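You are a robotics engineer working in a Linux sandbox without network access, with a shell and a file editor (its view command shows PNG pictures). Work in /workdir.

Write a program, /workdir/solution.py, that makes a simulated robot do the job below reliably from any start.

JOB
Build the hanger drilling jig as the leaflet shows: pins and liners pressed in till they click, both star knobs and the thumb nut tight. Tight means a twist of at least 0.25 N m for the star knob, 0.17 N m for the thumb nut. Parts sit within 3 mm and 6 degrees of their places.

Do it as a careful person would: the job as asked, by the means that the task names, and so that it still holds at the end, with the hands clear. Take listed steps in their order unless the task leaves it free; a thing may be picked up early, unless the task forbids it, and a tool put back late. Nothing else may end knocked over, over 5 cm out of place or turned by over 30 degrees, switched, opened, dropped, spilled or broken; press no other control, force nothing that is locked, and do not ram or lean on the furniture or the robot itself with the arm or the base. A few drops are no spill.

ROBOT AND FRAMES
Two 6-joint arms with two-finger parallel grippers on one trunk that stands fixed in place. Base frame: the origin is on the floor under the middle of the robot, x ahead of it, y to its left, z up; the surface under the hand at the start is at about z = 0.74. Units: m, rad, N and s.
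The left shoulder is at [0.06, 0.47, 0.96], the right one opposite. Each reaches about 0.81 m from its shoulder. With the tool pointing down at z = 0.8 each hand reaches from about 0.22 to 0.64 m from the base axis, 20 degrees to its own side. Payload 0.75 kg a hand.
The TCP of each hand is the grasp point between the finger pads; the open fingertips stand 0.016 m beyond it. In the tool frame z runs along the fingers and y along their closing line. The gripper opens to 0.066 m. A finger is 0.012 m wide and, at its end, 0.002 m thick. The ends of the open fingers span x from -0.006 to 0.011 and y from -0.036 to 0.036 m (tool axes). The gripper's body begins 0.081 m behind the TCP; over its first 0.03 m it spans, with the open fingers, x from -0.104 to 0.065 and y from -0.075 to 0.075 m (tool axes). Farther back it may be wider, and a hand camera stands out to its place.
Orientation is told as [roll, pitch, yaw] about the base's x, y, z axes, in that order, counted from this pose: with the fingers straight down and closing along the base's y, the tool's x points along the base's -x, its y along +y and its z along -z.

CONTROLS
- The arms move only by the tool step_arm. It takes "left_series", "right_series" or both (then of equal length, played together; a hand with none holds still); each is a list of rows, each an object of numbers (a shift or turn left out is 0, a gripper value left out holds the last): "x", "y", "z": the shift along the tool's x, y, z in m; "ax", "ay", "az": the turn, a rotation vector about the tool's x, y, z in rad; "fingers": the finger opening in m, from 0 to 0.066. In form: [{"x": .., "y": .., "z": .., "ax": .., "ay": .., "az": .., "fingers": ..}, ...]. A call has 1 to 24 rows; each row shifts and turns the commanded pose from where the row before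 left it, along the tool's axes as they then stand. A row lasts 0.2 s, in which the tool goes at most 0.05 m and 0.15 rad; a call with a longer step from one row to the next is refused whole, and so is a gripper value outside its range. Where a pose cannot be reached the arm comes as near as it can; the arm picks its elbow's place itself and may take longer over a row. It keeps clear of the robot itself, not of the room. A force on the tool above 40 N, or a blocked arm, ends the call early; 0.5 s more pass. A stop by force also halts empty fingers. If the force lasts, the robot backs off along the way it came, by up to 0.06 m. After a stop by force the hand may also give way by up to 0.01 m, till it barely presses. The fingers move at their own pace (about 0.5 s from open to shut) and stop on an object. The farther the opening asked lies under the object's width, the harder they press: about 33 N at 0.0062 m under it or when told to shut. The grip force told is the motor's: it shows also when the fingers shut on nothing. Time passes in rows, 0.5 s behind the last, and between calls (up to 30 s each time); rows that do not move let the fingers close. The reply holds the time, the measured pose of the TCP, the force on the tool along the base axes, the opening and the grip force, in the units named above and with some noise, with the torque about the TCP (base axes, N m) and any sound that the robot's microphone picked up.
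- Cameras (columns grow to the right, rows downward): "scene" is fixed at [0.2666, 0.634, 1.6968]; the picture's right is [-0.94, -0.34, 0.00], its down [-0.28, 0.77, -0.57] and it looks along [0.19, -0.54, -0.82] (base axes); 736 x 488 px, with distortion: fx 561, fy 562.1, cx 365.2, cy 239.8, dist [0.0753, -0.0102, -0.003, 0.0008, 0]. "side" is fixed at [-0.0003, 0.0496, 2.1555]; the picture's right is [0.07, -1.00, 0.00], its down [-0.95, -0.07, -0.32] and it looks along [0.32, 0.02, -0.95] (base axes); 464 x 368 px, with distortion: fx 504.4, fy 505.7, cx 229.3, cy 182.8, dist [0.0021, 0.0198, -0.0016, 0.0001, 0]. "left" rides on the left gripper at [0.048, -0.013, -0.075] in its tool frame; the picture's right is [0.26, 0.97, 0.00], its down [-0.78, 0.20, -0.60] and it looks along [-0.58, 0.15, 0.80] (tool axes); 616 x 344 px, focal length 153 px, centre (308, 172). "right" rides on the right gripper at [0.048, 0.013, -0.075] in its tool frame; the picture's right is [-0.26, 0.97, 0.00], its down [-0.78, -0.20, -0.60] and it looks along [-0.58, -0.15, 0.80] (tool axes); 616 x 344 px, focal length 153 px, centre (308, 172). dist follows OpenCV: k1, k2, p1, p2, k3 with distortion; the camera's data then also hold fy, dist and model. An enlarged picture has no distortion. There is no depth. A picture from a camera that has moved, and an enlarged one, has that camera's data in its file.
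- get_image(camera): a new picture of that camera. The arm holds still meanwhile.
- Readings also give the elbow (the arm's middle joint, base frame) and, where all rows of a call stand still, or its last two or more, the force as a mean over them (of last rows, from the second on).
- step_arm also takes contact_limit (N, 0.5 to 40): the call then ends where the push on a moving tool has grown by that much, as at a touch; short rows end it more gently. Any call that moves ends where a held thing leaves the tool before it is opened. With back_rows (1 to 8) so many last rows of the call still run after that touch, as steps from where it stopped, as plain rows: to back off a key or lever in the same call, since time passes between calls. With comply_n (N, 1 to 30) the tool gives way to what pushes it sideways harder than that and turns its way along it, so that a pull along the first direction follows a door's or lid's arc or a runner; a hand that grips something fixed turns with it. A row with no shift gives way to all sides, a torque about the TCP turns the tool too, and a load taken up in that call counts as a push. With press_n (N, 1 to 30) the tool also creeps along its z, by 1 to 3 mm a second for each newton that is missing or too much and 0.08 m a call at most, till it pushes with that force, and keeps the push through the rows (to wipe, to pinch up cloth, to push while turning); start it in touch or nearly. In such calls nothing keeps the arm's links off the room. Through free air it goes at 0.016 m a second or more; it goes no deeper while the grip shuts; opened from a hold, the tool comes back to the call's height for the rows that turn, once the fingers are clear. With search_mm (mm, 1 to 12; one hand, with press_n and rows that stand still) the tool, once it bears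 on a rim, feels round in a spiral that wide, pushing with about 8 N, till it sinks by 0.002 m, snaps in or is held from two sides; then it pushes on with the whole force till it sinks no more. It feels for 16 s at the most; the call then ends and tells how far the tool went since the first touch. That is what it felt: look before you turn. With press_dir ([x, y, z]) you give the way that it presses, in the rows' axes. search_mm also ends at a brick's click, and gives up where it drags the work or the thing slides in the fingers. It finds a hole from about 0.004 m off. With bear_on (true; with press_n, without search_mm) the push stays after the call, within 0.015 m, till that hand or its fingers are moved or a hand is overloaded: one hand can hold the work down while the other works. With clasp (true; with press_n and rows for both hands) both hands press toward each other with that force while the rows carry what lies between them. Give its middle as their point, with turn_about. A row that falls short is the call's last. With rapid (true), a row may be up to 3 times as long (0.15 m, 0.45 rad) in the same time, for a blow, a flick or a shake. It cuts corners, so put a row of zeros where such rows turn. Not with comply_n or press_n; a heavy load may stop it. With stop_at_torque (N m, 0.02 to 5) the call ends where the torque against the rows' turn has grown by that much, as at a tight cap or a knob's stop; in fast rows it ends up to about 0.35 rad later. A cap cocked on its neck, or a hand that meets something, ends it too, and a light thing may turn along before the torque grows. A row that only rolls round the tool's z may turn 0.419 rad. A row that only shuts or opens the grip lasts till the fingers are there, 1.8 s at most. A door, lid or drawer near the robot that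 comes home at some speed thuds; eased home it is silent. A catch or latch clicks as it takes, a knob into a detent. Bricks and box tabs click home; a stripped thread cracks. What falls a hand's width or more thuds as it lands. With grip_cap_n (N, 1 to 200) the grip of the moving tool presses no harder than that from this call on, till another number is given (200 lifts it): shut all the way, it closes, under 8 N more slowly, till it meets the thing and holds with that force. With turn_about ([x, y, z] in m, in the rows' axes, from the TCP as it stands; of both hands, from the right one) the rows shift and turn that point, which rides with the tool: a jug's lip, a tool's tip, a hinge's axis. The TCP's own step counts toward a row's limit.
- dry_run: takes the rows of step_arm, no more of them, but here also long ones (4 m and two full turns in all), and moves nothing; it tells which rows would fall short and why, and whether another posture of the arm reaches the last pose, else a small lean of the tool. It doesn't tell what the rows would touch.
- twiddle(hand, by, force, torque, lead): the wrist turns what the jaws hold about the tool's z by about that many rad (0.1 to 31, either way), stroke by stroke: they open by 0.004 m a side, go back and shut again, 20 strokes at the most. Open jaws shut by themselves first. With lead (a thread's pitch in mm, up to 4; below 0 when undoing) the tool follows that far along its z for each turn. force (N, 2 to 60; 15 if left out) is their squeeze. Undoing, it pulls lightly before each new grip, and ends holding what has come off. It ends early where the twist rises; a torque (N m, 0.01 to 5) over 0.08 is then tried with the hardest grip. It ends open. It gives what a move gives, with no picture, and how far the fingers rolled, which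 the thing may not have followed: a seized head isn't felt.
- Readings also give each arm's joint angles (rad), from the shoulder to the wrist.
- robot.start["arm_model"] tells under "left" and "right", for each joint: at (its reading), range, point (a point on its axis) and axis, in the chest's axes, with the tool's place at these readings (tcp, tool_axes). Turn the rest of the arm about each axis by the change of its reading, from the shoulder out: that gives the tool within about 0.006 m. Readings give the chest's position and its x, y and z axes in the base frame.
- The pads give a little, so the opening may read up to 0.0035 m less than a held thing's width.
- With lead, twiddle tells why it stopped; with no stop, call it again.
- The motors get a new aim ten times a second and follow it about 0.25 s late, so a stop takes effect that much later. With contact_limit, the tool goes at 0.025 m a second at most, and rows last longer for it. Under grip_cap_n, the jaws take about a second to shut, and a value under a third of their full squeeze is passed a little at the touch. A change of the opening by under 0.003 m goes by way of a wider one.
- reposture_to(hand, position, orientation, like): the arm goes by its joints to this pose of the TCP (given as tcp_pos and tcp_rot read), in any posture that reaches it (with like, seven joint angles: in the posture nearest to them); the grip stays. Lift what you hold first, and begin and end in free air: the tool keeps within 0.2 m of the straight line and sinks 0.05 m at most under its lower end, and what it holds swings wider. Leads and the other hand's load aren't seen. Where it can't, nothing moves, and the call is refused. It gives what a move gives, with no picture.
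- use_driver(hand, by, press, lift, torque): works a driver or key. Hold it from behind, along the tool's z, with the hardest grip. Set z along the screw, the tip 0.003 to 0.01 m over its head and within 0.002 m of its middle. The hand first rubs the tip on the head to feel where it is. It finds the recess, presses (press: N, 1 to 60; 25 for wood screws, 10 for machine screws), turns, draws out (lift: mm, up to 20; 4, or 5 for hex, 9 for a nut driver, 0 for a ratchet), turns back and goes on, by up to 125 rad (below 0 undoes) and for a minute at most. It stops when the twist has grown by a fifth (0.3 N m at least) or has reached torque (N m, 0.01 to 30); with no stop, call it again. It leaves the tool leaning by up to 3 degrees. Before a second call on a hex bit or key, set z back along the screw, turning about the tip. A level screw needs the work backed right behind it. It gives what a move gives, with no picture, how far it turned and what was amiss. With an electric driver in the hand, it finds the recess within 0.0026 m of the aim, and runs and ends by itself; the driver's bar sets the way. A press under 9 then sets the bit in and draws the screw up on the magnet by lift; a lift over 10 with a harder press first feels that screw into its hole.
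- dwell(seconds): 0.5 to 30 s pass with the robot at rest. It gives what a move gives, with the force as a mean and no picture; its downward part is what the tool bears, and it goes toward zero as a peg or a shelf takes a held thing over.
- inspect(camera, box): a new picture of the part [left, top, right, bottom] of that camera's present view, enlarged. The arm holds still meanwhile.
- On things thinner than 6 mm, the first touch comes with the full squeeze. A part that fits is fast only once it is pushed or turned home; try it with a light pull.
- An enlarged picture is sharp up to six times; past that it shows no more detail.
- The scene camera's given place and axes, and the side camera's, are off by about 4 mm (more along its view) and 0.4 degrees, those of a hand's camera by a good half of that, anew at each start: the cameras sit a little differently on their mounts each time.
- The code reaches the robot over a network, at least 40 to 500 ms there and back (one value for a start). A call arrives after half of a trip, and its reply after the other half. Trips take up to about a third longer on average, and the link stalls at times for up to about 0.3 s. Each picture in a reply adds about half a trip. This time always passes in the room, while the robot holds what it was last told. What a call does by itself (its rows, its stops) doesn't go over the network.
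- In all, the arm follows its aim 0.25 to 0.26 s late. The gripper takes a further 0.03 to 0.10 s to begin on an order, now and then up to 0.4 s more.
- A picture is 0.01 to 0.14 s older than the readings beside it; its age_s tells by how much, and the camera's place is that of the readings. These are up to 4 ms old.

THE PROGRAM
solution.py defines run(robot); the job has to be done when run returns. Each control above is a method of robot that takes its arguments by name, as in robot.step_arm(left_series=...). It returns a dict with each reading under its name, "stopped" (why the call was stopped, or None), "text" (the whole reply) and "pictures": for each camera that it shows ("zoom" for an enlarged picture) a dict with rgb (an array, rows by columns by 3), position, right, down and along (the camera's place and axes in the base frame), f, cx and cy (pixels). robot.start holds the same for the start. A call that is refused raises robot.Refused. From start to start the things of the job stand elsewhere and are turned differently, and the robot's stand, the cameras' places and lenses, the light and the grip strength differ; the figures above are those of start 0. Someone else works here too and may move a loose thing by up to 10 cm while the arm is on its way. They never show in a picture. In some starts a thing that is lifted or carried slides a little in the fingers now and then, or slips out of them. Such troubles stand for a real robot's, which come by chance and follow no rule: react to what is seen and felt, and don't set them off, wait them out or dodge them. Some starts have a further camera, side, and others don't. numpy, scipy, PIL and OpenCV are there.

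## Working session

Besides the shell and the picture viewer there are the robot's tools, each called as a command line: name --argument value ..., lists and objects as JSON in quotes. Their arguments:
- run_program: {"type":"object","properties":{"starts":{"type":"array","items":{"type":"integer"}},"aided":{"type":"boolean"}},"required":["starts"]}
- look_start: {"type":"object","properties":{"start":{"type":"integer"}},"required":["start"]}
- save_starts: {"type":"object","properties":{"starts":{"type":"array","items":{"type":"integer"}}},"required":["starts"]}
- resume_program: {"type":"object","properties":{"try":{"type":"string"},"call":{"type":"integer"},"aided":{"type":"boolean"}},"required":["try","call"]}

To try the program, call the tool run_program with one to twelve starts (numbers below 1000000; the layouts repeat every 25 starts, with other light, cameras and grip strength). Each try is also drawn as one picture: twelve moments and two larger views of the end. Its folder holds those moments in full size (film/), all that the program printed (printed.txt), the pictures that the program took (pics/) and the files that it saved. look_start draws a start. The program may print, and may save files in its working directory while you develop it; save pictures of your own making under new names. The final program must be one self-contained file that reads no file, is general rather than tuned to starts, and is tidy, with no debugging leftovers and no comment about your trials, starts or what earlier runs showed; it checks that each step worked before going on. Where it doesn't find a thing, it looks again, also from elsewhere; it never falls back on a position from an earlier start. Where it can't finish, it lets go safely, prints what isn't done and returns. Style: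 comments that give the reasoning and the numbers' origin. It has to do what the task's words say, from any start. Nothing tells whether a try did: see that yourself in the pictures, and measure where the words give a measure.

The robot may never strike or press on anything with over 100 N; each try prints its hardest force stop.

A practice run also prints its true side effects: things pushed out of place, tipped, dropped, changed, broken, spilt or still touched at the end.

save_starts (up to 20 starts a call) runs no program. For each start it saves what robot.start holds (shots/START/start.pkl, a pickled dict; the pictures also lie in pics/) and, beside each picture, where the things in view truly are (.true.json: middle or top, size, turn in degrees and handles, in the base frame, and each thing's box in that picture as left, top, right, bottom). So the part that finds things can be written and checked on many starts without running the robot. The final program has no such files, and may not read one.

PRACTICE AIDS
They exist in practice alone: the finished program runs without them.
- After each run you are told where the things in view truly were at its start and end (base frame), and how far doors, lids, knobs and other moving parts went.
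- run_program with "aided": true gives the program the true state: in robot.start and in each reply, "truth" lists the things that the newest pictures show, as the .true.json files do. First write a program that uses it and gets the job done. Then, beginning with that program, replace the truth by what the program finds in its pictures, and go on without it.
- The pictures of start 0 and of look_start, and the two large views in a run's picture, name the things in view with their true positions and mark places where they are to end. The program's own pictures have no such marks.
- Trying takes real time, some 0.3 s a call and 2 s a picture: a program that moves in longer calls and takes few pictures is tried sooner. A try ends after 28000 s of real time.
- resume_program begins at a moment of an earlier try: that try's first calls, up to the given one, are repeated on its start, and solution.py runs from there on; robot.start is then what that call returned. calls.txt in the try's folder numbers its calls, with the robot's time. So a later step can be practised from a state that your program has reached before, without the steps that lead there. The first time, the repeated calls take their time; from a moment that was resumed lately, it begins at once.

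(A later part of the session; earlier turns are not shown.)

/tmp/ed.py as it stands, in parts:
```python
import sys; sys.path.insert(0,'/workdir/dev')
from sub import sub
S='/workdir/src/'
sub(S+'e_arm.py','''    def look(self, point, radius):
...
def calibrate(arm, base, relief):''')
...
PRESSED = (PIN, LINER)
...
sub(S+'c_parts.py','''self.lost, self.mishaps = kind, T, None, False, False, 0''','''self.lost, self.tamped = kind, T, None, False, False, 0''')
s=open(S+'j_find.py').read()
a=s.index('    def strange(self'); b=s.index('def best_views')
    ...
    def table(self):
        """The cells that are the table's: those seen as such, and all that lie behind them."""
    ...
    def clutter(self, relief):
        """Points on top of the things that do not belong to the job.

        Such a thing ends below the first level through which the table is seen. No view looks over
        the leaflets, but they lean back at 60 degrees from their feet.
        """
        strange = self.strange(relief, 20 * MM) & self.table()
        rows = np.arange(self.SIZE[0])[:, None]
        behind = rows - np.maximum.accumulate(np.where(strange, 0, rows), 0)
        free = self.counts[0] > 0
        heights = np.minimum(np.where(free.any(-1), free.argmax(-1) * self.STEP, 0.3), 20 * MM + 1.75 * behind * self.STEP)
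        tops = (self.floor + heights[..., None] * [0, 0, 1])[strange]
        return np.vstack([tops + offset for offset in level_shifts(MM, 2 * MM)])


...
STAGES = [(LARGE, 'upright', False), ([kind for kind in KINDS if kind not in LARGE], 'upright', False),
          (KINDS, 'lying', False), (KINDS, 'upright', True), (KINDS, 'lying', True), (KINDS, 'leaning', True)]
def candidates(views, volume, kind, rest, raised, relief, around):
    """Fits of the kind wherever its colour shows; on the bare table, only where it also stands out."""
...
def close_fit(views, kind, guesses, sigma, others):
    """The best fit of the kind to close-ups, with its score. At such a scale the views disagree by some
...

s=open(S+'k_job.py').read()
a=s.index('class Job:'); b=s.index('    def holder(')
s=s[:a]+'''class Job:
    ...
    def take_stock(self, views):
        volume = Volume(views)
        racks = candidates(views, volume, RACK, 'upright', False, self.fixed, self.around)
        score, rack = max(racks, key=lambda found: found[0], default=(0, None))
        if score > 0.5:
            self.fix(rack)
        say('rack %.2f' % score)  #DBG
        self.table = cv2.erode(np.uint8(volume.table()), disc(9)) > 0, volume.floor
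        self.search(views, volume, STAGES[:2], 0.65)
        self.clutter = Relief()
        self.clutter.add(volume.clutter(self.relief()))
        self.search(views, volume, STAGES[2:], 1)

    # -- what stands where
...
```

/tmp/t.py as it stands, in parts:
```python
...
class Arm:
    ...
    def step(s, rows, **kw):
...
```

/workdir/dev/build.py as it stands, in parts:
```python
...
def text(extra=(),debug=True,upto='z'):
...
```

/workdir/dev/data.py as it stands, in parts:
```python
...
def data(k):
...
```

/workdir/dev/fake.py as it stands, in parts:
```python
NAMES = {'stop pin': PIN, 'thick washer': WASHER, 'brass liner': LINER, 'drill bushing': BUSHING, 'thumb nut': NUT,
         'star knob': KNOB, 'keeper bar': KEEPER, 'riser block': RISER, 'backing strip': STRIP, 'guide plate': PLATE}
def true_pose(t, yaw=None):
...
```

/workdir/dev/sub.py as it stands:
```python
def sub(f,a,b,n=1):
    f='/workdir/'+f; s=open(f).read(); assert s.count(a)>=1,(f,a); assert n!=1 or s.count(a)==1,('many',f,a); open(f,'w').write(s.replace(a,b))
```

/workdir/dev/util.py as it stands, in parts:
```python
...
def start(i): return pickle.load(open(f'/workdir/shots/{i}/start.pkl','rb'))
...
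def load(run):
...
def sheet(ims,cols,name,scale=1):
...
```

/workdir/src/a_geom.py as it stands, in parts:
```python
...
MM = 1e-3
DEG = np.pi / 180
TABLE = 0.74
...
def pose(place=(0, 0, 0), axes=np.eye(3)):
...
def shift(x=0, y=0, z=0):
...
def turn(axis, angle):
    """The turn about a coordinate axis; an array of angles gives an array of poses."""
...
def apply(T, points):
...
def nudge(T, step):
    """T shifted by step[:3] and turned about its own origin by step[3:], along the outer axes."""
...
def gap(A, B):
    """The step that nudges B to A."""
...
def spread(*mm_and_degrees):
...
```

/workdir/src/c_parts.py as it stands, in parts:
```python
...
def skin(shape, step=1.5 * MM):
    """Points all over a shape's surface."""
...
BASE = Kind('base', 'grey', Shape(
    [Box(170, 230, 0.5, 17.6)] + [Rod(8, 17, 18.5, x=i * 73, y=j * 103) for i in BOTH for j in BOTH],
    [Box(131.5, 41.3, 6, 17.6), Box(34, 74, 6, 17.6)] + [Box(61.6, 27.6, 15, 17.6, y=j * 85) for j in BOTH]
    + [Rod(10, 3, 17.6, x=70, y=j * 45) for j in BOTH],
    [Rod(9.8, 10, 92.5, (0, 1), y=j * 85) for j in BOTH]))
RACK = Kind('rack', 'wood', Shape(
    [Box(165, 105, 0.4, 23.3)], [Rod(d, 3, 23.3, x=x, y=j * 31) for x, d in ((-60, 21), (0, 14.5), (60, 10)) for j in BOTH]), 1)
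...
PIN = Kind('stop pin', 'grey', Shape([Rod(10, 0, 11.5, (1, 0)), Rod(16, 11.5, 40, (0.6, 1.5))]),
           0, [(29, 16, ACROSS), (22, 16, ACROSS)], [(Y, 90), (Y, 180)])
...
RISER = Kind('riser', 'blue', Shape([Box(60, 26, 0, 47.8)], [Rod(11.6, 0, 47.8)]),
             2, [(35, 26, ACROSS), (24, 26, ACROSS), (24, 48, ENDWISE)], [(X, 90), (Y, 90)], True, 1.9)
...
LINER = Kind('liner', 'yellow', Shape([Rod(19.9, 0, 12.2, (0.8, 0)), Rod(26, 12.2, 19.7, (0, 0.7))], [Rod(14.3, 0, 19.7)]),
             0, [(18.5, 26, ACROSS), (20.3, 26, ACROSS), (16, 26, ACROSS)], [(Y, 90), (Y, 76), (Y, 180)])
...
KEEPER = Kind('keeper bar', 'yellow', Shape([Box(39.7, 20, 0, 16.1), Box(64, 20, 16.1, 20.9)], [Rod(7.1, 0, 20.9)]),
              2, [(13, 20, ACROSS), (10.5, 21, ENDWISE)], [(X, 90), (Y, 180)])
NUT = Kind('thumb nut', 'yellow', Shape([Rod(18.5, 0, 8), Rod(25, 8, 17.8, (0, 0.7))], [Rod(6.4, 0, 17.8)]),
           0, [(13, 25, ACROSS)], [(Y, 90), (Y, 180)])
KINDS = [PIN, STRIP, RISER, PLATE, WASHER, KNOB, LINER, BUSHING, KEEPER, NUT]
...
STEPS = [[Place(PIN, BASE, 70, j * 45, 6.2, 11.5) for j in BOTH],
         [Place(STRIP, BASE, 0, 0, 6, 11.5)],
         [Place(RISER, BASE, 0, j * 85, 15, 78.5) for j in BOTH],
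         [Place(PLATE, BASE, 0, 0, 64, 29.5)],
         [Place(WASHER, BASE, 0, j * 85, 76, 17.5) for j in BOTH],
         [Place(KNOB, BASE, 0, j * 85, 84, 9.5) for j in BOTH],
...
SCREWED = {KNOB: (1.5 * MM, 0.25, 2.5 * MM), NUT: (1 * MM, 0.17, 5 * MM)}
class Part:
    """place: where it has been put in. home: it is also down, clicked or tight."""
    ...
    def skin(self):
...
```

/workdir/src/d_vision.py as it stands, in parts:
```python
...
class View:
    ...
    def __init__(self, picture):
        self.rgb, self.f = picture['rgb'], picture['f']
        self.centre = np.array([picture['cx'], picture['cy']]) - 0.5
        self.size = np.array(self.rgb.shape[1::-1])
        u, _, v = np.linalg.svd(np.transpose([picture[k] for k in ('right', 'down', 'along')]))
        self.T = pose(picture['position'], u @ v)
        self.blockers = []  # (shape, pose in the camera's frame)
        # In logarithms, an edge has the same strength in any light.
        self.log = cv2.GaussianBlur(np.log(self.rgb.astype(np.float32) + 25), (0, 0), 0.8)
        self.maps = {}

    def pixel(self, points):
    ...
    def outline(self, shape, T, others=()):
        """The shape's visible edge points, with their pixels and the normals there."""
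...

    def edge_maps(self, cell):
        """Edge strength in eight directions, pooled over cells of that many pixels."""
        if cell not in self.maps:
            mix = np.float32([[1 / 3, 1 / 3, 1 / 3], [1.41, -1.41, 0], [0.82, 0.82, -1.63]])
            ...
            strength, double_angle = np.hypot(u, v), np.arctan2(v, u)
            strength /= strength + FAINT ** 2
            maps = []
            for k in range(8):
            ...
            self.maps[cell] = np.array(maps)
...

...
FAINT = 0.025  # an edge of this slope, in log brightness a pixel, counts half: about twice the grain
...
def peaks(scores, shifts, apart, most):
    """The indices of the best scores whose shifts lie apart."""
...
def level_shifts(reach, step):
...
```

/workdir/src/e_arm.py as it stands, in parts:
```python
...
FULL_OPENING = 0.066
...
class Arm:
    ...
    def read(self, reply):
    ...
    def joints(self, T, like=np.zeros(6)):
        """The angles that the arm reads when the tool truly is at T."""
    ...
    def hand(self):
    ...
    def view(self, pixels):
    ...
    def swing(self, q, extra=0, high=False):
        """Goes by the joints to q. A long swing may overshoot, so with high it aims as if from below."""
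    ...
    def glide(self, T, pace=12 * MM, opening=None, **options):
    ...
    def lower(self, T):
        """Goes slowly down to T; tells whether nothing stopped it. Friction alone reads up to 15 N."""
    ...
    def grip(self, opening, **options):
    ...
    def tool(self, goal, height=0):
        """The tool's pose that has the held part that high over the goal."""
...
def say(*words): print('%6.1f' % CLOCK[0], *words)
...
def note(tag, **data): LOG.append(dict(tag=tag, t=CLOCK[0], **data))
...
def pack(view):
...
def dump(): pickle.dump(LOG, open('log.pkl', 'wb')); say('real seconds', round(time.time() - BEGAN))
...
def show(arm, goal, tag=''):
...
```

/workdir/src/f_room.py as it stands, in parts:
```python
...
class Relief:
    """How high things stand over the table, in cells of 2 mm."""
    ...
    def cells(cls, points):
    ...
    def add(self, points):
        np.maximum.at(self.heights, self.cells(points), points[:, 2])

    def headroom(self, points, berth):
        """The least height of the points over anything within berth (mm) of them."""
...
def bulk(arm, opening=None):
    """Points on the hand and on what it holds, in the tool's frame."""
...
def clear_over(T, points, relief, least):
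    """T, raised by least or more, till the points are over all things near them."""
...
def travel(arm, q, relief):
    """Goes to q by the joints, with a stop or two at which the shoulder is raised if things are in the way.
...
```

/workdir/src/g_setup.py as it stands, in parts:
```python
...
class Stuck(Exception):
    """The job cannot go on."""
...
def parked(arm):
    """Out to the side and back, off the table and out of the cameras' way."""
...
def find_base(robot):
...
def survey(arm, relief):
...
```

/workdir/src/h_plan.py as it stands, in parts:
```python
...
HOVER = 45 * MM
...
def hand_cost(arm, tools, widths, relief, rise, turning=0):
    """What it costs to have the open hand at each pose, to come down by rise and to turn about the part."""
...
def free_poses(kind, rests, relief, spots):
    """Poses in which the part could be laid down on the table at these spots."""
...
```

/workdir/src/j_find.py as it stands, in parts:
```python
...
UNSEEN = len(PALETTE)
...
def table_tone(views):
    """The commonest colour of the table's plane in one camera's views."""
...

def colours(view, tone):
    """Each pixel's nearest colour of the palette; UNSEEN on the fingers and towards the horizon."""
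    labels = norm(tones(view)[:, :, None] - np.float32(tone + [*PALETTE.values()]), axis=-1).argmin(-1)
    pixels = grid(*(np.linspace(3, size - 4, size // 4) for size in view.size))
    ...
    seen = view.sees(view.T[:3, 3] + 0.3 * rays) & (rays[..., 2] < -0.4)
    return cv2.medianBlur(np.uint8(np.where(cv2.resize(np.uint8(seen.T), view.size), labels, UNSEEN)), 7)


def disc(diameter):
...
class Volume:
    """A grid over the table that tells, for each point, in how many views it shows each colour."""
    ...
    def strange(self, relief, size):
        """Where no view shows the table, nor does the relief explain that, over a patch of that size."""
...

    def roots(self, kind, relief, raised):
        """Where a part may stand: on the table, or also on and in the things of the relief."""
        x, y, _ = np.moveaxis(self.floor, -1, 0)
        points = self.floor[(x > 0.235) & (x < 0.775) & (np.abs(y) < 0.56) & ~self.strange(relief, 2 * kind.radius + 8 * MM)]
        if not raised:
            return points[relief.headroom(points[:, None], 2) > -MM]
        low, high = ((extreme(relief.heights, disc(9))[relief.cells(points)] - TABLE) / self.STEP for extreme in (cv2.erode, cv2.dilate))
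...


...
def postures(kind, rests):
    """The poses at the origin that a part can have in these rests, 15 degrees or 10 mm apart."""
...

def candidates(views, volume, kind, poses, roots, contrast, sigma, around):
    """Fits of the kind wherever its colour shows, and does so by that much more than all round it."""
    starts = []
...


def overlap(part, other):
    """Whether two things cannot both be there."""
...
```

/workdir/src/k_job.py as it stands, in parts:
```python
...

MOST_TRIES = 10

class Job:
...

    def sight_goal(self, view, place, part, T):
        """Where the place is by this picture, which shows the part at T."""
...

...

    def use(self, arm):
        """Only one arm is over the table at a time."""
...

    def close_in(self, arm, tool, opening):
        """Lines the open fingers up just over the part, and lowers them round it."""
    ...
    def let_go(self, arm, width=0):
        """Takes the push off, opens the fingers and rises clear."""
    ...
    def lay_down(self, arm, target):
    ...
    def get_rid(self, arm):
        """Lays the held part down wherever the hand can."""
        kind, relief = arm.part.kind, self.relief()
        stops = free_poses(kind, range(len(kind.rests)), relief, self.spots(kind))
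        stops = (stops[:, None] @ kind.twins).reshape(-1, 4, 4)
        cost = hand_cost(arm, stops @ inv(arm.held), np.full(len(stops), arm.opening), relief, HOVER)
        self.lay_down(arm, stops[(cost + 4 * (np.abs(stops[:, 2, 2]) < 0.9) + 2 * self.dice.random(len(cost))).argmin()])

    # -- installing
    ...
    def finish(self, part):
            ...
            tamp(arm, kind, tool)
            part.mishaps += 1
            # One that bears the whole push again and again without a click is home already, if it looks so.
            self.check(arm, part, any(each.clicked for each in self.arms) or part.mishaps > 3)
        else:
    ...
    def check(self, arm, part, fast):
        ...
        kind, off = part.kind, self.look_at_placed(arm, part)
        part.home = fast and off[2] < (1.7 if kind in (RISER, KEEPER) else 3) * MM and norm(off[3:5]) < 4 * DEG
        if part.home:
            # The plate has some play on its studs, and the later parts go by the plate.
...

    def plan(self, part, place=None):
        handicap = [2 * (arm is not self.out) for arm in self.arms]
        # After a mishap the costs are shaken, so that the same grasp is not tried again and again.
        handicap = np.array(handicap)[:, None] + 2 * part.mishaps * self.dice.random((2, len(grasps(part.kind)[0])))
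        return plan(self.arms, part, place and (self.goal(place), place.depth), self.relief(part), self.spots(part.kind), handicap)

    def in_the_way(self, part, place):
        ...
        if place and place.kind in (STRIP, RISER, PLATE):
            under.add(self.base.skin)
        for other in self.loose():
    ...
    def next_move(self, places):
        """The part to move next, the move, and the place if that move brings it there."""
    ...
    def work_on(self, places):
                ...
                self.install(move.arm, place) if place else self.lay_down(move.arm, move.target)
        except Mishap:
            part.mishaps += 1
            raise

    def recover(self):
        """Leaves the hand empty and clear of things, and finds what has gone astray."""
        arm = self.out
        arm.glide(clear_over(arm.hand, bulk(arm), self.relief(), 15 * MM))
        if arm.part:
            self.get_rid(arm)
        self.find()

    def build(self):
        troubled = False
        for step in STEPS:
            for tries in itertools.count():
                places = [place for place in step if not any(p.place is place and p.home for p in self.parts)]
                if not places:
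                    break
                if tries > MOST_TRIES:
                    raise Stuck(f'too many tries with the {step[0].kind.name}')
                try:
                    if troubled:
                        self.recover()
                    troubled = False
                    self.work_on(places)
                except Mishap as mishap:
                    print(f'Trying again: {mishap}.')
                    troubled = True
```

```bash
cd /workdir; python3 - <<'E'
s=open('/tmp/ed.py').read()
s=s.replace("S='/workdir/src/'","S='src/'")
s=s[:s.index("s=open(S+'k_job.py').read()")]
s=s.replace('''"""Points on top of the things that do not belong to the job.''','''"""The relief of the things that do not belong to the job.''')
s=s.replace('''        return np.vstack([tops + offset for offset in level_shifts(MM, 2 * MM)])
''','''        clutter = Relief()
        clutter.add(np.vstack([tops + offset for offset in level_shifts(MM, 2 * MM)]))
        return clutter
''')
open('/tmp/ed.py','w').write(s)
E
python3 /tmp/ed.py && cat > /tmp/ed2.py <<'E'
import sys; sys.path.insert(0,'/workdir/dev')
from sub import sub
S='src/'
sub(S+'j_find.py','''def colours(view, tone):
    """Each pixel's nearest colour of the palette; UNSEEN on the fingers and towards the horizon."""
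''','''def paint(view, tone):
    """Gives each pixel its nearest colour of the palette; UNSEEN on the fingers and towards the horizon."""
''')
sub(S+'j_find.py','''    return cv2.medianBlur(np.uint8(np.where(cv2.resize(np.uint8(seen.T), view.size), labels, UNSEEN)), 7)
''','''    view.colours = cv2.medianBlur(np.uint8(np.where(cv2.resize(np.uint8(seen.T), view.size), labels, UNSEEN)), 7)
    return view
''')
sub(S+'d_vision.py','''        self.maps = {}
''','''        self.maps, self.colours, self.q = {}, None, None  # q: the joint angles at which a hand's camera took it
''')
s=open(S+'k_job.py').read()
a=s.index('MOST_TRIES = 10'); b=s.index('    def sight_goal(')
head='''

# ---------------------------------------------------------------- keeping track of the things

def seated(kind, off):
    """Whether a part with this offset is down in its place. The shallow pockets are 2.6 mm deep."""
    return off[2] < (1.7 if kind in (RISER, KEEPER) else 3) * MM and norm(off[3:5]) < 4 * DEG


class Bench:
    """The arms, and what they know of the things on the table."""

    def __init__(self, robot):
        self.robot, self.arms = robot, [Arm(robot, name) for name in ('left', 'right')]
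        self.out = None  # the arm that is over the table
        self.fixtures, self.parts, self.step = [], [], STEPS[0]
        self.overview, self.explained, self.clutter = None, Relief(), Relief()

    def set_up(self):
        for arm in self.arms:
            arm.swing(parked(arm))
        base = Part(BASE, find_base(self.robot))
        self.fixtures.append(base)
        self.explained.add(base.skin)
        views = []
        for arm in self.arms:
            self.use(arm)
            near, far = calibrate(arm, base.T, self.relief()), survey(arm, self.relief())
            arm.tone = table_tone(far)
            views += [paint(view, arm.tone) for view in near + far]
            note('survey', arm=arm.name, errors=arm.errors, base=base.T, views=[pack(v) for v in far], cal=[pack(v) for v in near])  #DBG
        self.take_stock(views)
        self.find()

    def take_stock(self, views):
        self.overview = Volume(views)
        self.clutter = self.overview.clutter(self.explained)
        racks = candidates(views, self.overview, RACK, 'upright', False, self.standing(), self.around)
        score, rack = max(racks, key=lambda found: found[0], default=(0, None))
        if score > 0.5:
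            self.admit(rack)
        self.search(views, self.overview, 0.65)

    def use(self, arm):
        """Only one arm is over the table at a time."""
        if self.out not in (None, arm):
            travel(self.out, parked(self.out), self.relief())
        self.out = arm

    # -- what stands where

    def standing(self, *but):
        relief = Relief()
        for thing in self.fixtures + self.parts:
            if thing not in but and not thing.lost and all(arm.part is not thing for arm in self.arms):
                relief.add(thing.skin)
        return relief

    def relief(self, *but):
        return Relief(np.maximum(self.standing(*but).heights, self.clutter.heights))

    def around(self, point, *but):
        """The shapes that may block the sight of something at the point."""
        return [(p.kind.shape, p.T) for p in self.fixtures + self.parts
                if p not in but and not p.lost and norm(p.middle - point) < p.kind.radius + 0.12]

    def loose(self, kind=None):
        return [p for p in self.parts if not p.place and not p.lost and kind in (None, p.kind)]

    def holder(self, place):
        return next(p for p in self.fixtures + self.parts if p.kind is place.holder)

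    def goal(self, place):
        return self.holder(place).T @ place.T

    def spots(self, relief):
        """Roomy spots on the table, mostly where both arms reach well."""
        floor = self.overview.floor
        free = self.overview.table() & (relief.heights[relief.cells(floor)] < TABLE + MM)
        room = cv2.distanceTransform(np.uint8(free), cv2.DIST_L2, 3).ravel() * Volume.STEP
        points = floor.reshape(-1, 3)
        worth = (np.minimum(room, 0.05) + 0.03 - 0.15 * norm(points - [0.37, 0, TABLE], axis=1)) * (room > 0.025)
        return points[peaks(worth, points, 50 * MM, 16)]

    # -- finding the parts

    def missing(self, kind):
        return sum(place.kind is kind for place in PLACES) - sum(part.kind is kind for part in self.parts)

    def vacant(self, part):
        return not any(overlap(part, other) for other in self.fixtures + self.parts)

    def admit(self, thing):
        (self.parts if thing.kind in KINDS else self.fixtures).append(thing)
        self.explained.add(thing.skin)
        self.clutter = self.overview.clutter(self.explained)
        note('admit', kind=thing.kind.name, T=thing.T)  #DBG
        # One that has gone astray on its way in may well have come to its place.
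        for place in self.step:
            if place.kind is thing.kind and all(part.place is not place for part in self.parts):
                off = min((gap(thing.T @ twin, self.goal(place)) for twin in thing.kind.twins), key=lambda off: norm(off[3:]))
                if norm(off[:2]) > 2.5 * MM or norm(off[3:5]) > 10 * DEG:
                    continue
                if thing.kind in (*PRESSED, *SCREWED):
                    thing.place = place if off[2] < place.depth + (1.5 if thing.kind in SCREWED else -3) * MM else None
                elif seated(thing.kind, off) and (abs(off[5]) < 4 * DEG or not thing.kind.ways):
                    thing.T, thing.place, thing.home = nudge(self.goal(place), off * [1, 1, 0, 0, 0, 1]), place, True

    def look_round(self, point, radius, yaws=(-60, 0, 60)):
        """Pictures from the arm that is out if the point is not far over on the other side."""
        arm = max(self.arms, key=lambda arm: arm.side * point[1] + 0.1 * (arm is self.out))
        self.use(arm)
        return [paint(view, arm.tone) for view in look_round(arm, point, radius, self.relief(), yaws)]

    def identify(self, suspect):
        """Looks closely at what was taken for a part; gives the missing part that fits there, if one does."""
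        middle, floor = suspect.middle, suspect.skin[:, 2].min()
        views, others = self.look_round(middle, suspect.kind.radius + 25 * MM), self.around(middle)
        if not views:
            return None
        free, level = spread(3, 3, 2, 4, 4, 8), spread(3, 3, 0.3, 0.5, 0.5, 8)
        foot, sigma = (shift(*middle[:2], TABLE), level) if floor < TABLE + 2 * MM else (shift(*middle[:2], floor), free)
        # A free fit scores a little better than it deserves.
        score, part = close_fit(views, suspect.kind, [suspect.T], free, others)
        rivals = [(score - 0.05, part)]
        rivals += [close_fit(views, kind, [foot @ T for T in postures(kind, [rest])], sigma, others)
                   for kind in KINDS if self.missing(kind) and kind.colour == suspect.kind.colour for rest in kind.rests]
        score, part = max((rival for rival in rivals if self.vacant(rival[1])), key=lambda rival: rival[0], default=(0, None))
        note('identify', kind=suspect.kind.name, T=suspect.T, views=[pack(v) for v in views], rivals=[(s, p.kind.name, p.T) for s, p in rivals])  #DBG
        say('identify', suspect.kind.name[-6:], np.rint(middle * 1e3), *['%s %.1f:%.2f' % (p.kind.name[-6:], p.T[2, 2], s) for s, p in sorted(rivals[1:] + rivals[:1] * int(rivals[0][0] >= score), key=lambda r: -r[0])[:2]])  #DBG
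        return part if score > 0.5 else None

    def search(self, views, volume, sure=1):
        """Adds the missing parts that these views show. Only one that stands plainly on the table and
        scores over sure is taken without a close look; a liner and the thumb nut are too alike for that."""
        doubtful, checked = [], []

        def sift(found, least, sure):
            for score, part in sorted(found, key=lambda found: -found[0]):
                if (score > least and self.missing(part.kind) and self.vacant(part) and len(checked) < 25
                        and all(norm(part.middle - other) > 10 * MM for other in checked)):
                    if score < sure or part.kind in (LINER, NUT):
                        checked.append(part.middle)
                        part = self.identify(part)
                    if part:
                        self.admit(part)

        for kinds, rest, raised in STAGES:
            standing = self.standing()
            found = [each for kind in kinds if self.missing(kind)
                     for each in candidates(views, volume, kind, rest, raised, standing, self.around)]
            # True parts score 0.55 and more; the other things on the table now and then as much.
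            sift(found, 0.55, sure if rest == 'upright' and not raised else 1)
            doubtful += found
        sift(doubtful, 0.45, 1)

    def find(self):
        """Looks for the parts that are lost or missing: round where they were, then over the whole table."""
        lost = [part for part in self.parts if part.lost]
        self.parts = [part for part in self.parts if not part.lost]
        try:
            for part in lost:
                views = self.look_round(part.middle, part.kind.radius + 0.11, (-70, -25, 25, 70))
                note('local', views=[pack(v) for v in views], kind=part.kind.name, T=part.T)  #DBG
                self.search(views, Volume(views))
            for aside in ((0, 0, 0), (0.03, -0.08, -0.02)):
                if any(map(self.missing, KINDS)):
                    views = []
                    for arm in sorted(self.arms, key=lambda arm: arm is not self.out):
                        self.use(arm)
                        views += [paint(view, arm.tone) for view in survey(arm, self.relief(), aside)]
                    note('resurvey', views=[pack(v) for v in views])  #DBG
                    self.search(views, Volume(views))
        finally:
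            pass
        if names := [kind.name for kind in KINDS if self.missing(kind)]:
            raise Stuck('not found: ' + ', '.join(names))


# ---------------------------------------------------------------- the job

MOST_TRIES = 14


class Job(Bench):
    def __init__(self, robot):
        super().__init__(robot)
        self.mishaps, self.dice = 0, np.random.default_rng(0)

'''
head=head.replace('''        try:
            for part in lost:
                views = self.look_round(part.middle, part.kind.radius + 0.11, (-70, -25, 25, 70))
                note('local', views=[pack(v) for v in views], kind=part.kind.name, T=part.T)  #DBG
                self.search(views, Volume(views))
            for aside in ((0, 0, 0), (0.03, -0.08, -0.02)):
                if any(map(self.missing, KINDS)):
                    views = []
                    for arm in sorted(self.arms, key=lambda arm: arm is not self.out):
                        self.use(arm)
                        views += [paint(view, arm.tone) for view in survey(arm, self.relief(), aside)]
                    note('resurvey', views=[pack(v) for v in views])  #DBG
                    self.search(views, Volume(views))
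        finally:
            pass
''','''        for part in lost:
            views = self.look_round(part.middle, part.kind.radius + 0.11, (-70, -25, 25, 70))
            note('local', views=[pack(v) for v in views], kind=part.kind.name, T=part.T)  #DBG
            self.search(views, Volume(views))
        for aside in ((0, 0, 0), (0.03, -0.08, -0.02)):
            if any(map(self.missing, KINDS)):
                views = []
                for arm in sorted(self.arms, key=lambda arm: arm is not self.out):
                    self.use(arm)
                    views += [paint(view, arm.tone) for view in survey(arm, self.relief(), aside)]
                note('resurvey', views=[pack(v) for v in views])  #DBG
                self.search(views, Volume(views))
''')
s=head+s[b:]
a=s.index("    def use(self, arm):",s.index('class Job')); b=s.index('    def close_in')
s=s[:a]+s[b:]
open(S+'k_job.py','w').write(s)
K=S+'k_job.py'
sub(K,'''        stops = free_poses(kind, range(len(kind.rests)), relief, self.spots(kind))
        stops = (stops[:, None] @ kind.twins).reshape(-1, 4, 4)
        cost = hand_cost(arm, stops @ inv(arm.held), np.full(len(stops), arm.opening), relief, HOVER)
        self.lay_down(arm, stops[(cost + 4 * (np.abs(stops[:, 2, 2]) < 0.9) + 2 * self.dice.random(len(cost))).argmin()])
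''','''        stops = free_poses(kind, range(len(kind.rests)), relief, self.spots(relief))
        stops = (stops[:, None] @ kind.twins).reshape(-1, 4, 4)
        # If it has slid far up the fingers, it has to be let go a little over the table.
        for height in np.array([1.5, 5, 10, 20]) * MM:
            cost = hand_cost(arm, shift(z=height) @ stops @ inv(arm.held), np.full(len(stops), arm.opening), relief, HOVER)
            if np.isfinite(cost).any():
                break
        else:
            raise Stuck(f'no room was found to lay the {kind.name} down')
        target = stops[(cost + 4 * (stops[:, 2, 2] < 0.9) + 2 * self.dice.random(len(cost))).argmin()]
        travel(arm, arm.joints(arm.tool(target, height + 15 * MM)), relief)
        arm.lower(arm.tool(target, height - 2.5 * MM))
        arm.part.T, arm.part.lost, arm.part = target, True, None
        self.let_go(arm)
''')
sub(K,'''            part.mishaps += 1
            # One that''','''            part.tamped += 1
            # One that''')
sub(K,'or part.mishaps > 3)','or part.tamped > 2)')
sub(K,'''        part.home = fast and off[2] < (1.7 if kind in (RISER, KEEPER) else 3) * MM and norm(off[3:5]) < 4 * DEG
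''','''        part.home = fast and seated(kind, off)
''')
sub(K,'''2 * part.mishaps * self.dice''','''2 * self.mishaps * self.dice''')
sub(K,'''        return plan(self.arms, part, place and (self.goal(place), place.depth), self.relief(part), self.spots(part.kind), handicap)''',
'''        relief = self.relief(part, *but)
        return plan(self.arms, part, place and (self.goal(place), place.depth), relief, self.spots(relief), handicap)''')
sub(K,'def plan(self, part, place=None):','def plan(self, part, place=None, *but):')
sub(K,'under.add(self.base.skin)','under.add(self.holder(place).skin)')
sub(K,'''        except Mishap:
            part.mishaps += 1
            raise
''','''        except Mishap:
            part.lost = not part.place and move.arm.part is not part
            raise
''')
sub(K,'''        for step in STEPS:
            for tries in itertools.count():
                places = [place for place in step if not any(p.place is place and p.home for p in self.parts)]
                if not places:
                    break
                if tries > MOST_TRIES:
                    raise Stuck(f'too many tries with the {step[0].kind.name}')
                try:
                    if troubled:
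                        self.recover()
                    troubled = False
                    self.work_on(places)
                except Mishap as mishap:
                    print(f'Trying again: {mishap}.')
                    troubled = True
''','''        for step in STEPS:
            self.step, self.mishaps = step, 0
            for tries in itertools.count():
                if not self.open(step):
                    break
                if tries > MOST_TRIES:
                    raise Stuck(f'too many tries with the {step[0].kind.name}')
                try:
                    if troubled:
                        self.recover()
                    troubled = False
                    if self.open(step):
                        self.work_on(self.open(step))
                except Mishap as mishap:
                    print(f'Trying again: {mishap}.')
                    troubled, self.mishaps = True, self.mishaps + 1

    def open(self, places):
        return [place for place in places if not any(p.place is place and p.home for p in self.parts)]

    def wind_up(self):
        """Takes the hand that is out clear of the work, without anything in it."""
        arm = self.out
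        for _ in range(3 if arm else 0):
            try:
                self.rise(arm)
                if arm.part:
                    self.get_rid(arm)
                return travel(arm, parked(arm), self.relief())
            except (Mishap, Stuck) as trouble:
                print(f'While clearing away: {trouble}.')


def run(robot):
    job = Job(robot)
    try:
        job.set_up()
        job.build()
    except (Mishap, Stuck) as trouble:
        print(f'Giving up: {trouble}.')
    job.wind_up()
    undone = [place.kind.name for place in job.open(PLACES)]
    print('Not done: ' + ', '.join(undone) + '.' if undone else 'The jig is built.')
''')
sub(K,'''    def recover(self):
        """Leaves the hand empty and clear of things, and finds what has gone astray."""
        arm = self.out
        arm.glide(clear_over(arm.hand, bulk(arm), self.relief(), 15 * MM))
        if arm.part:
            self.get_rid(arm)
        self.find()
''','''    def rise(self, arm):
        if not arm.part:
            arm.grip(min(arm.opening + 4 * MM, FULL_OPENING))
        arm.glide(clear_over(arm.hand, bulk(arm), self.relief(), 15 * MM * (arm.hand[2, 3] < 0.88)))

    def recover(self):
        """Leaves the hand empty and clear of things, and finds what has gone astray."""
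        self.rise(self.out)
        if self.out.part:
            self.get_rid(self.out)
        self.find()
''')
E
python3 /tmp/ed2.py; cat > dev/off.py <<'E'
from data import *
import time,types
SKIP_PRESS=lambda *a:False
truly=lambda *a:None
def bench(k,cache=True):
    d=data(k)
    r=types.SimpleNamespace(start=start(k)); r.start.setdefault('stopped',None); r.start.setdefault('text','')
    job=Job(r); V=[]
    for a,arm in enumerate(job.arms):
        arm.errors=d['errors'][a]; arm.tone=table_tone(d['views'][10*a:10*a+10])
        V+=[paint(v,arm.tone) for v in d['views'][10*a:10*a+10]+d['cal'][8*a:8*a+8]]
    base=Part(BASE,d['base']); job.fixtures.append(base); job.explained.add(base.skin)
    f='/workdir/dev/found%d.pkl'%k
    if cache and os.path.exists(f):
        job.overview=Volume(V)
        for n,T in pickle.load(open(f,'rb')): job.admit(Part([x for x in KINDS+[RACK] if x.name==n][0],T))
        return job,d
    looks=[]
    def identify(p):
        for t in d['things']:
            if NAMES[t['name']] is p.kind and norm(np.array(t['centre'])+d['off']-p.middle)<.012 and abs(np.degrees(np.arccos(np.clip(p.T[2,2],-1,1)))-t['tilt'])<15: looks.append(p.kind.name[-5:]); return p
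        looks.append('FALSE '+p.kind.name[-5:]+str(np.rint(p.middle*1e3)))
        for t in d['things']:
            if NAMES[t['name']].colour==p.kind.colour and norm(np.array(t['centre'])+d['off']-p.middle)<.012 and job.missing(NAMES[t['name']]) and t['tilt']<3: return Part(NAMES[t['name']],shift(*d['off'])@true_pose(t))
    job.identify=identify; t0=time.time(); job.take_stock(V)
    print(k,len(job.parts),len(job.fixtures),round(time.time()-t0),looks,flush=True)
    pickle.dump([(p.kind.name,p.T) for p in job.fixtures[1:]+job.parts],open(f,'wb'))
    return job,d
if __name__=='__main__':
    for k in map(int,sys.argv[1:]): bench(k,False)
E
cd dev; export OMP_NUM_THREADS=1 OPENBLAS_NUM_THREADS=1; (python3 off.py 12 0 1 2 3 4 5 6 7 8 > /tmp/o1 2>&1 &  python3 off.py 9 10 11 13 14 15 16 17 18 19 >/tmp/o2 2>&1; wait); cat /tmp/o1 /tmp/o2
```

```text
Still running in the background as job /tmp/bash_jobs.1000/1cd9bac498a5 (pid 5960).
```

```bash
cat /tmp/o1 /tmp/o2; top -bn1 | head -12
```

```text
12 15 2 213 ['liner', 'b nut', 'liner', 'FALSE p pin[ 682. -181.  757.]', 'FALSE p pin[ 680. -484.  756.]', 'FALSE p pin[ 692. -110.  756.]', 'FALSE p pin[715. 117. 756.]', 'FALSE p pin[718. 169. 760.]', 'FALSE p pin[ 684. -160.  757.]', 'FALSE p pin[722. 199. 758.]', 'FALSE p pin[ 721. -480.  746.]', 'FALSE p pin[438. -30. 763.]', 'FALSE p pin[ 577. -155.  760.]', 'FALSE p pin[ 676. -182.  747.]', 'FALSE p pin[439. -48. 765.]', 'FALSE p pin[ 525. -424.  773.]', 'FALSE p pin[437. -21. 768.]', 'FALSE p pin[730. 209. 744.]', 'FALSE p pin[704.  88. 749.]', 'FALSE p pin[ 683. -144.  758.]', 'FALSE p pin[ 679. -494.  758.]', 'FALSE p pin[722. 198. 747.]', 'FALSE p pin[702.  70. 758.]']
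0 16 2 40 ['liner', 'liner', 'b nut', 'p pin', 'shing']
1 16 2 36 ['b nut', 'liner', 'p pin', 'liner', 'p pin']
2 16 2 28 ['liner', 'liner', 'b nut']
3 16 2 50 ['liner', 'b nut', 'liner', 'p pin', 'shing', 'p pin']
4 16 2 29 ['liner', 'b nut', 'liner', 'p pin']
5 16 2 41 ['b nut', 'liner', 'liner', 'p pin']
6 16 2 54 ['liner', 'b nut', 'liner', 'shing', 'p pin', 'p pin']
7 16 2 26 ['b nut', 'liner', 'liner']
8 16 2 31 ['liner', 'liner', 'b nut', 'p pin', 'p pin']
9 16 2 38 ['liner', 'liner', 'b nut', 'p pin', 'p pin']
10 16 2 28 ['liner', 'liner', 'b nut', 'p pin', 'shing']
11 16 2 231 ['plate', 'liner', 'asher', 'FALSE b nut[ 650. -236.  748.]', 'r bar', 'shing', 'b nut', 'FALSE p pin[ 359. -534.  748.]', 'p pin', 'p pin', 'FALSE  knob[ 244. -231.  761.]', 'FALSE  knob[ 244. -212.  761.]', 'FALSE  knob[ 244. -152.  761.]', ' knob']
13 16 2 36 ['b nut', 'liner', 'liner', 'p pin', 'p pin']
14 16 2 23 ['liner', 'liner', 'b nut']
15 16 2 25 ['liner', 'b nut', 'p pin', 'p pin', 'liner']
16 16 2 43 ['liner', 'b nut', 'liner', 'shing']
17 16 2 28 ['liner', 'b nut', 'liner', 'p pin', ' knob']
18 16 2 28 ['liner', 'liner', 'b nut', 'p pin']
19 16 2 25 ['liner', 'liner', 'b nut', 'p pin']
top - 05:55:18 up  6:51,  0 users,  load average: 1.36, 1.79, 1.47
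Tasks: 80 total, 1 running, 79 sleep, 0 d-sleep, 0 stopped, 0 zombie
%Cpu(s):  0.0 us,  2.4 sy,  0.0 ni, 95.1 id,  0.0 wa,  0.0 hi,  0.0 si,  2.4 st 
MiB Mem :   3984.7 total,   3613.9 free,    344.0 used,    250.1 buff/cache     
MiB Swap:      0.0 total,      0.0 free,      0.0 used.   3640.7 avail Mem 

  PID USER      PR  NI    VIRT    RES    SHR S  %CPU  %MEM     TIME+ COMMAND
    1 root      10 -10   66368  13684   9960 S   0.0   0.3   1:05.75 process_a+
    2 root      20   0       0      0      0 S   0.0   0.0   0:00.00 kthreadd
    3 root      20   0       0      0      0 S   0.0   0.0   0:00.00 pool_work+
    4 root       0 -20       0      0      0 I   0.0   0.0   0:00.00 kworker/R+
    5 root       0 -20       0      0      0 I   0.0   0.0   0:00.00 kworker/R+
```

```bash
cd /workdir/dev; cat > t_12.py <<'E'
from off import *
job,d=bench(12)
V=d['views']+d['cal']
c=np.array([.576,-.154,.759])+d['off']
import inspect
src=build.text(); src=src[src.index('def candidates'):src.index('def close_fit')].replace("    found, tried = [], []","    global STARTS; STARTS=sorted(starts,key=lambda s:-s[0]); found, tried = [], []")
exec(src)
t0=time.time()
F=candidates(V,job.overview,PIN,'leaning',True,job.standing(),job.around)
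print(time.time()-t0,len(STARTS))
n=0
for i,(s,T) in enumerate(STARTS):
    if norm(apply(T,PIN.middle)-c)<.015 and n<12: n+=1; print(i,'%.2f'%s,apply(T,PIN.middle)*1e3,T[:3,2])
for s,p in sorted(F,key=lambda f:-f[0])[:8]: print('%.2f'%s,p.middle*1e3,p.T[:3,2],job.vacant(p))
def pic(job,name):
    h=(job.clutter.heights-TABLE); s=job.standing().heights-TABLE; im=np.zeros(h.shape+(3,),np.uint8)
    im[...,0]=np.clip(h/.1*200+55*(h>.001),0,255); im[...,2]=np.clip(s/.1*200+55*(s>.001),0,255)
    t=job.overview.floor[job.overview.table()]; im[Relief.cells(t)+(1,)]=70
    for p in job.spots(job.relief()): i,j=Relief.cells(p); im[i-2:i+3,j-2:j+3]=255
    return im[::-1,::-1][50:,60:-50]
sheet([pic(bench(k)[0],'') for k in (12,0,3,11)],2,'a')
E
python3 t_12.py
```

```text
111.514408826828 16929
241 0.48 [ 575.   -153.    760.35] [-0.13  0.22  0.97]
276 0.48 [ 572.   -153.    760.35] [0.07 0.25 0.97]
279 0.48 [ 578.   -153.    760.35] [-0.18  0.18  0.97]
305 0.47 [ 578.   -150.    760.35] [-0.26  0.    0.97]
313 0.47 [ 578.   -153.    760.35] [-0.22  0.13  0.97]
317 0.47 [ 572.   -159.    762.32] [0.13 0.48 0.87]
325 0.47 [ 575.   -159.    759.32] [0.   0.5  0.87]
330 0.47 [ 578.   -150.    760.35] [-0.25  0.07  0.97]
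383 0.46 [ 575.   -156.    763.35] [-0.07  0.25  0.97]
391 0.45 [ 575.   -153.    760.35] [0.   0.26 0.97]
402 0.45 [ 575.   -147.    766.35] [-0.22 -0.13  0.97]
410 0.45 [ 578.   -150.    759.32] [-0.25 -0.43  0.87]
0.71 [ 488.37 -355.77  758.97] [0.   0.02 1.  ] False
0.69 [ 729.12 -278.4   759.09] [-0.56  0.27  0.79] False
0.60 [ 718.66 -272.33  757.14] [ 0.1  -0.34  0.93] False
0.59 [ 681.99 -180.69  757.29] [ 0.55 -0.01  0.83] True
0.58 [ 679.58 -484.08  755.62] [ 0.63 -0.03  0.78] True
0.57 [ 691.51 -109.7   755.53] [ 0.58 -0.06  0.81] True
0.56 [ 538.31 -428.93  752.52] [ 0.72 -0.37  0.59] False
0.56 [434.17 -16.1  751.67] [-0.77  0.44  0.46] False
```

View /workdir/pics/a.png

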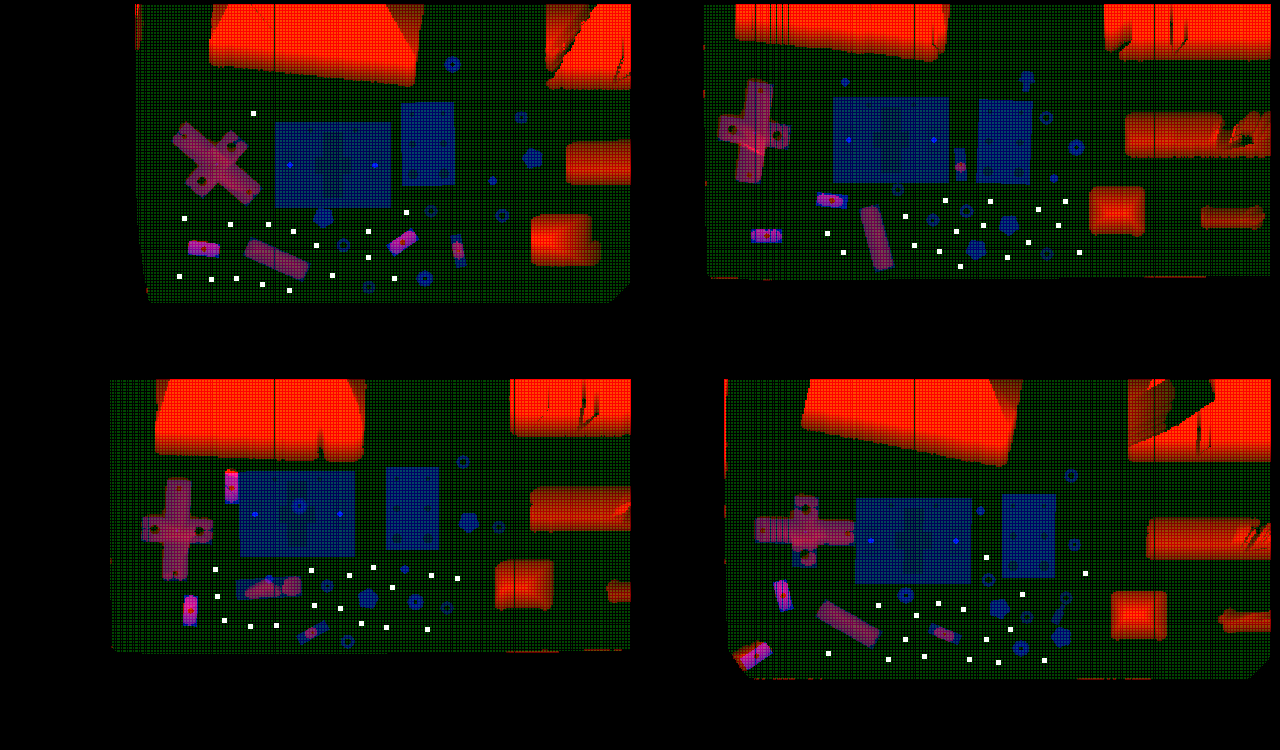

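```bash
cd /workdir; cat > /tmp/ed.py <<'E'
import sys; sys.path.insert(0,'/workdir/dev')
from sub import sub
S='src/'
sub(S+'f_room.py','''        np.maximum.at(self.heights, self.cells(points), points[:, 2])
''','''        np.maximum.at(self.heights, self.cells(points), points[:, 2])
        self.widened = {}
''')
sub(S+'d_vision.py','''        self.maps, self.colours, self.q = {}, None, None  # q: the joint angles at which a hand's camera took it
''','''        self.maps, self.unexplained = {}, np.ones(self.rgb.shape[:2], np.uint8)
        self.colours, self.q = None, None  # q: the joint angles at which a hand's camera took it
''')
sub(S+'d_vision.py','''    def edge_maps(self, cell):
        """Edge strength in eight directions, pooled over cells of that many pixels."""
''','''    def explain(self, shapes):
        """Keeps the edges of things that are known from attracting a search for others."""
        drawn = np.ones_like(self.unexplained)
        for shape, T in shapes:
            drawn[tuple(np.rint(self.outline(shape, T)[1]).astype(int).T[::-1])] = 0
        self.maps, self.unexplained = {}, cv2.erode(drawn, np.ones((5, 5), np.uint8))

    def edge_maps(self, cell):
        """Edge strength in eight directions, pooled over cells of that many pixels."""
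''')
sub(S+'d_vision.py','''            strength /= strength + FAINT ** 2
''','''            strength *= self.unexplained / (strength + FAINT ** 2)
''')
sub(S+'j_find.py','''    def roots(self, kind, relief, raised):
        """Where a part may stand: on the table, or also on and in the things of the relief."""
        x, y, _ = np.moveaxis(self.floor, -1, 0)
        points = self.floor[(x > 0.235) & (x < 0.775) & (np.abs(y) < 0.56) & ~self.strange(relief, 2 * kind.radius + 8 * MM)]
''','''    def roots(self, kind, relief, raised):
        """Where a part may stand: on the table, or also on and in the things of the relief."""
        x, y, _ = np.moveaxis(self.floor, -1, 0)
        larger = cv2.dilate(np.uint8(self.strange(relief, 2 * kind.radius + 8 * MM)), disc(7))
        points = self.floor[(x > 0.235) & (x < 0.775) & (np.abs(y) < 0.56) & (larger == 0)]
''')
K=S+'k_job.py'
sub(K,'''        score, part = close_fit(views, suspect.kind, [suspect.T], free, others)
        rivals = [(score - 0.05, part)]
''','''        leans = [foot @ T for T in postures(suspect.kind, suspect.kind.leans)]
        rivals = [close_fit(views, suspect.kind, guesses, free, others) for guesses in ([suspect.T], leans)]
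        rivals = [(score - 0.05, part) for score, part in rivals]
''')
sub(K,'''sorted(rivals[1:] + rivals[:1] * int(rivals[0][0] >= score), key=lambda r: -r[0])[:2]])''','''sorted(rivals[2:] + [r for r in rivals[:2] if r[0] >= score], key=lambda r: -r[0])[:2]])''')
sub(K,'''            standing = self.standing()
            found =''','''            if not any(map(self.missing, kinds)):
                continue
            for view in views if raised else []:
                view.explain([(thing.kind.shape, thing.T) for thing in self.fixtures + self.parts])
            standing = self.standing()
            found =''')
E
python3 /tmp/ed.py; cd dev; export OMP_NUM_THREADS=1 OPENBLAS_NUM_THREADS=1; (python3 off.py 12 3 > /tmp/o1 2>&1 &  python3 off.py 5 6 7 8 9 13 15 16 >/tmp/o2 2>&1; wait); cat /tmp/o1 /tmp/o2
```

```text
12 15 2 179 ['liner', 'b nut', 'liner', 'FALSE p pin[ 678. -481.  757.]', 'FALSE p pin[ 721. -480.  746.]', 'FALSE p pin[708. 182. 759.]', 'FALSE p pin[ 577. -155.  760.]', 'FALSE p pin[710. 164. 758.]', 'FALSE p pin[ 673. -469.  746.]', 'FALSE p pin[697.  72. 755.]', 'FALSE p pin[438. -27. 765.]', 'FALSE p pin[ 741. -491.  749.]', 'FALSE p pin[721. 208. 749.]', 'FALSE p pin[726. 215. 756.]', 'FALSE p pin[ 673. -480.  746.]', 'FALSE p pin[ 584. -156.  748.]']
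3 16 2 44 ['liner', 'b nut', 'liner', 'p pin', 'shing', 'p pin']
5 16 2 36 ['b nut', 'liner', 'liner', 'p pin']
6 16 2 36 ['liner', 'b nut', 'liner', 'shing', 'p pin', 'p pin']
7 16 2 27 ['b nut', 'liner', 'liner']
8 16 2 32 ['liner', 'liner', 'b nut', 'p pin', 'p pin']
9 16 2 27 ['liner', 'liner', 'b nut', 'p pin', 'p pin']
13 16 2 31 ['b nut', 'liner', 'liner', 'p pin', 'p pin']
15 16 2 26 ['liner', 'b nut', 'p pin', 'p pin', 'liner']
16 16 2 40 ['liner', 'b nut', 'liner', 'shing']
```

```bash
cd /workdir/dev; python3 - <<'E'
from off import *
L=pickle.load(open('found12.pkl','rb')); d=data(12)
ax=np.array([.02,.53,.85]); ax/=norm(ax)
L.append(('stop pin',pose(np.array([.576,-.154,.759])+d['off'])@turn(Z,np.arctan2(ax[1],ax[0]))@turn(Y,np.arccos(ax[2]))@shift(*-PIN.middle)))
pickle.dump(L,open('found12.pkl','wb'))
E
cat > t_plan.py <<'E'
from off import *
def walk(k,verbose=False):
    job,d=bench(k); out=[]; t0=time.time()
    for step in STEPS:
        job.step=step; n=0
        while job.open(step):
            n+=1
            try:
                if n>8: raise Stuck('loop')
                part,m,place=job.next_move(job.open(step))
            except Stuck as e:
                out.append('STUCK(%s %s)'%(e,[np.rint(p.middle*1e3) for p in job.loose(step[0].kind)]))
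                for place in job.open(step):
                    part=job.loose(place.kind)[0]; part.T,part.place,part.home=job.goal(place),place,True
                break
            job.out=m.arm
            if verbose or not place or m.cost>22: out.append('%s%s:%s%.0f'%(part.kind.name.split()[-1],'' if place else '>',m.arm.name[0],m.cost))
            if place: part.T,part.place,part.home=job.goal(place),place,True
            else: part.T=m.target
    print(k,'base',np.rint(d['base'][:2,3]*1e3),round(time.time()-t0),' '.join(out),flush=True)
if __name__=='__main__':
    for k in map(int,sys.argv[1:]): walk(k)
E
export OMP_NUM_THREADS=1 OPENBLAS_NUM_THREADS=1; (python3 t_plan.py 0 1 2 3 4 5 6 7 8 9 > /tmp/o1 2>&1 &  python3 t_plan.py 10 11 12 13 14 15 16 17 18 19 >/tmp/o2 2>&1; wait); cat /tmp/o1 /tmp/o2
```

```text
0 base [570. 127.] 11 pin>:r22 liner>:r16 bar>:r13 nut>:r7 bar>:r6 bar>:r6 bar>:r6 bar>:r6 bar>:r6 STUCK(loop [array([ 686., -144.,  756.])])
1 base [517. 168.] 46 pin>:r16 nut>:l6 knob>:l7 knob>:l6 nut>:l6 bushing>:r13 bushing>:r6 STUCK(loop [array([500.,  14., 747.])]) washer>:l6 nut>:l6 plate>:l6 washer>:l6 washer>:l6 washer>:l6 washer>:l6 STUCK(loop [array([314., 473., 764.])]) washer>:r18 knob>:r18 bushing>:r8 bushing>:r6 bushing>:r6 bushing>:r6 nut>:r6 nut>:r6 bushing>:r6 STUCK(loop [array([629.,  61., 752.])])
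2 base [523.  78.] 3 
3 base [572.  35.] 45 bushing>:r8 knob>:r6 washer>:r6 washer>:r6 washer>:r6 washer>:r6 washer>:r6 washer>:r6 STUCK(loop [array([ 462., -180.,  760.]), array([442.,  92., 772.])]) bushing>:l13 bushing>:l6 bushing>:l6 bushing>:l6 bushing>:l6 bushing>:l6 bushing>:l6 bushing>:l6 STUCK(loop [array([424.,  92., 746.])]) plate>:l6 plate>:l6 nut>:l7 nut>:l6 nut>:l6 nut>:l6 nut>:l6 STUCK(loop [array([623., 167., 764.])]) washer>:r19 bar>:l24
4 base [524.  66.] 53 pin>:r32 pin>:r21 washer>:r14 bushing>:r9 bushing>:r6 bushing>:r8 bushing>:r6 bushing>:r6 bushing>:r6 bushing>:r6 STUCK(loop [array([625.,  91., 749.])]) nut>:r15
5 base [520. -24.] 22 riser>:l12 washer>:r30 bushing>:r6 bushing>:r6 bushing>:r6 bushing>:r6 bushing>:r6 bushing>:r6 bushing>:r6 STUCK(loop [array([622., -44., 750.])])
6 base [529. -30.] 105 nut>:r6 pin>:r41 pin>:r29 riser>:l12 knob>:r14 nut>:r6 bushing>:r6 bushing>:r6 bushing>:r6 bushing>:r6 bushing>:r6 bushing>:r6 STUCK(loop [array([ 628., -122.,  749.])]) nut>:r6 nut>:r6 nut>:r6 nut>:r6 nut>:r6 nut>:r6 nut>:r6 STUCK(loop [array([ 573., -169.,  756.])])
7 base [513.  28.] 15 pin>:r30 pin>:r36 pin:l24 liner>:l6 riser>:l13 knob>:r12 nut>:r6 bar>:r6 bar>:r6 bar>:r6 bar>:r6 bar>:r6 bar>:r6 STUCK(loop [array([618., -20., 759.])])
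8 base [531.  23.] 14 strip>:l26 riser>:l14 washer>:r18 knob>:r16 liner>:r18
9 base [520.  75.] 7 riser>:l6 liner>:r19
10 base [513.  58.] 6 pin>:r21 bar>:r16 nut>:r15
11 base [518.  83.] 80 pin>:r21 pin>:r40 pin>:r24 washer>:r14 nut>:r15
12 base [520. -35.] 4 strip>:l27bash:  6179 Killed                     python3 t_plan.py 10 11 12 13 14 15 16 17 18 19 > /tmp/o2 2>&1
```

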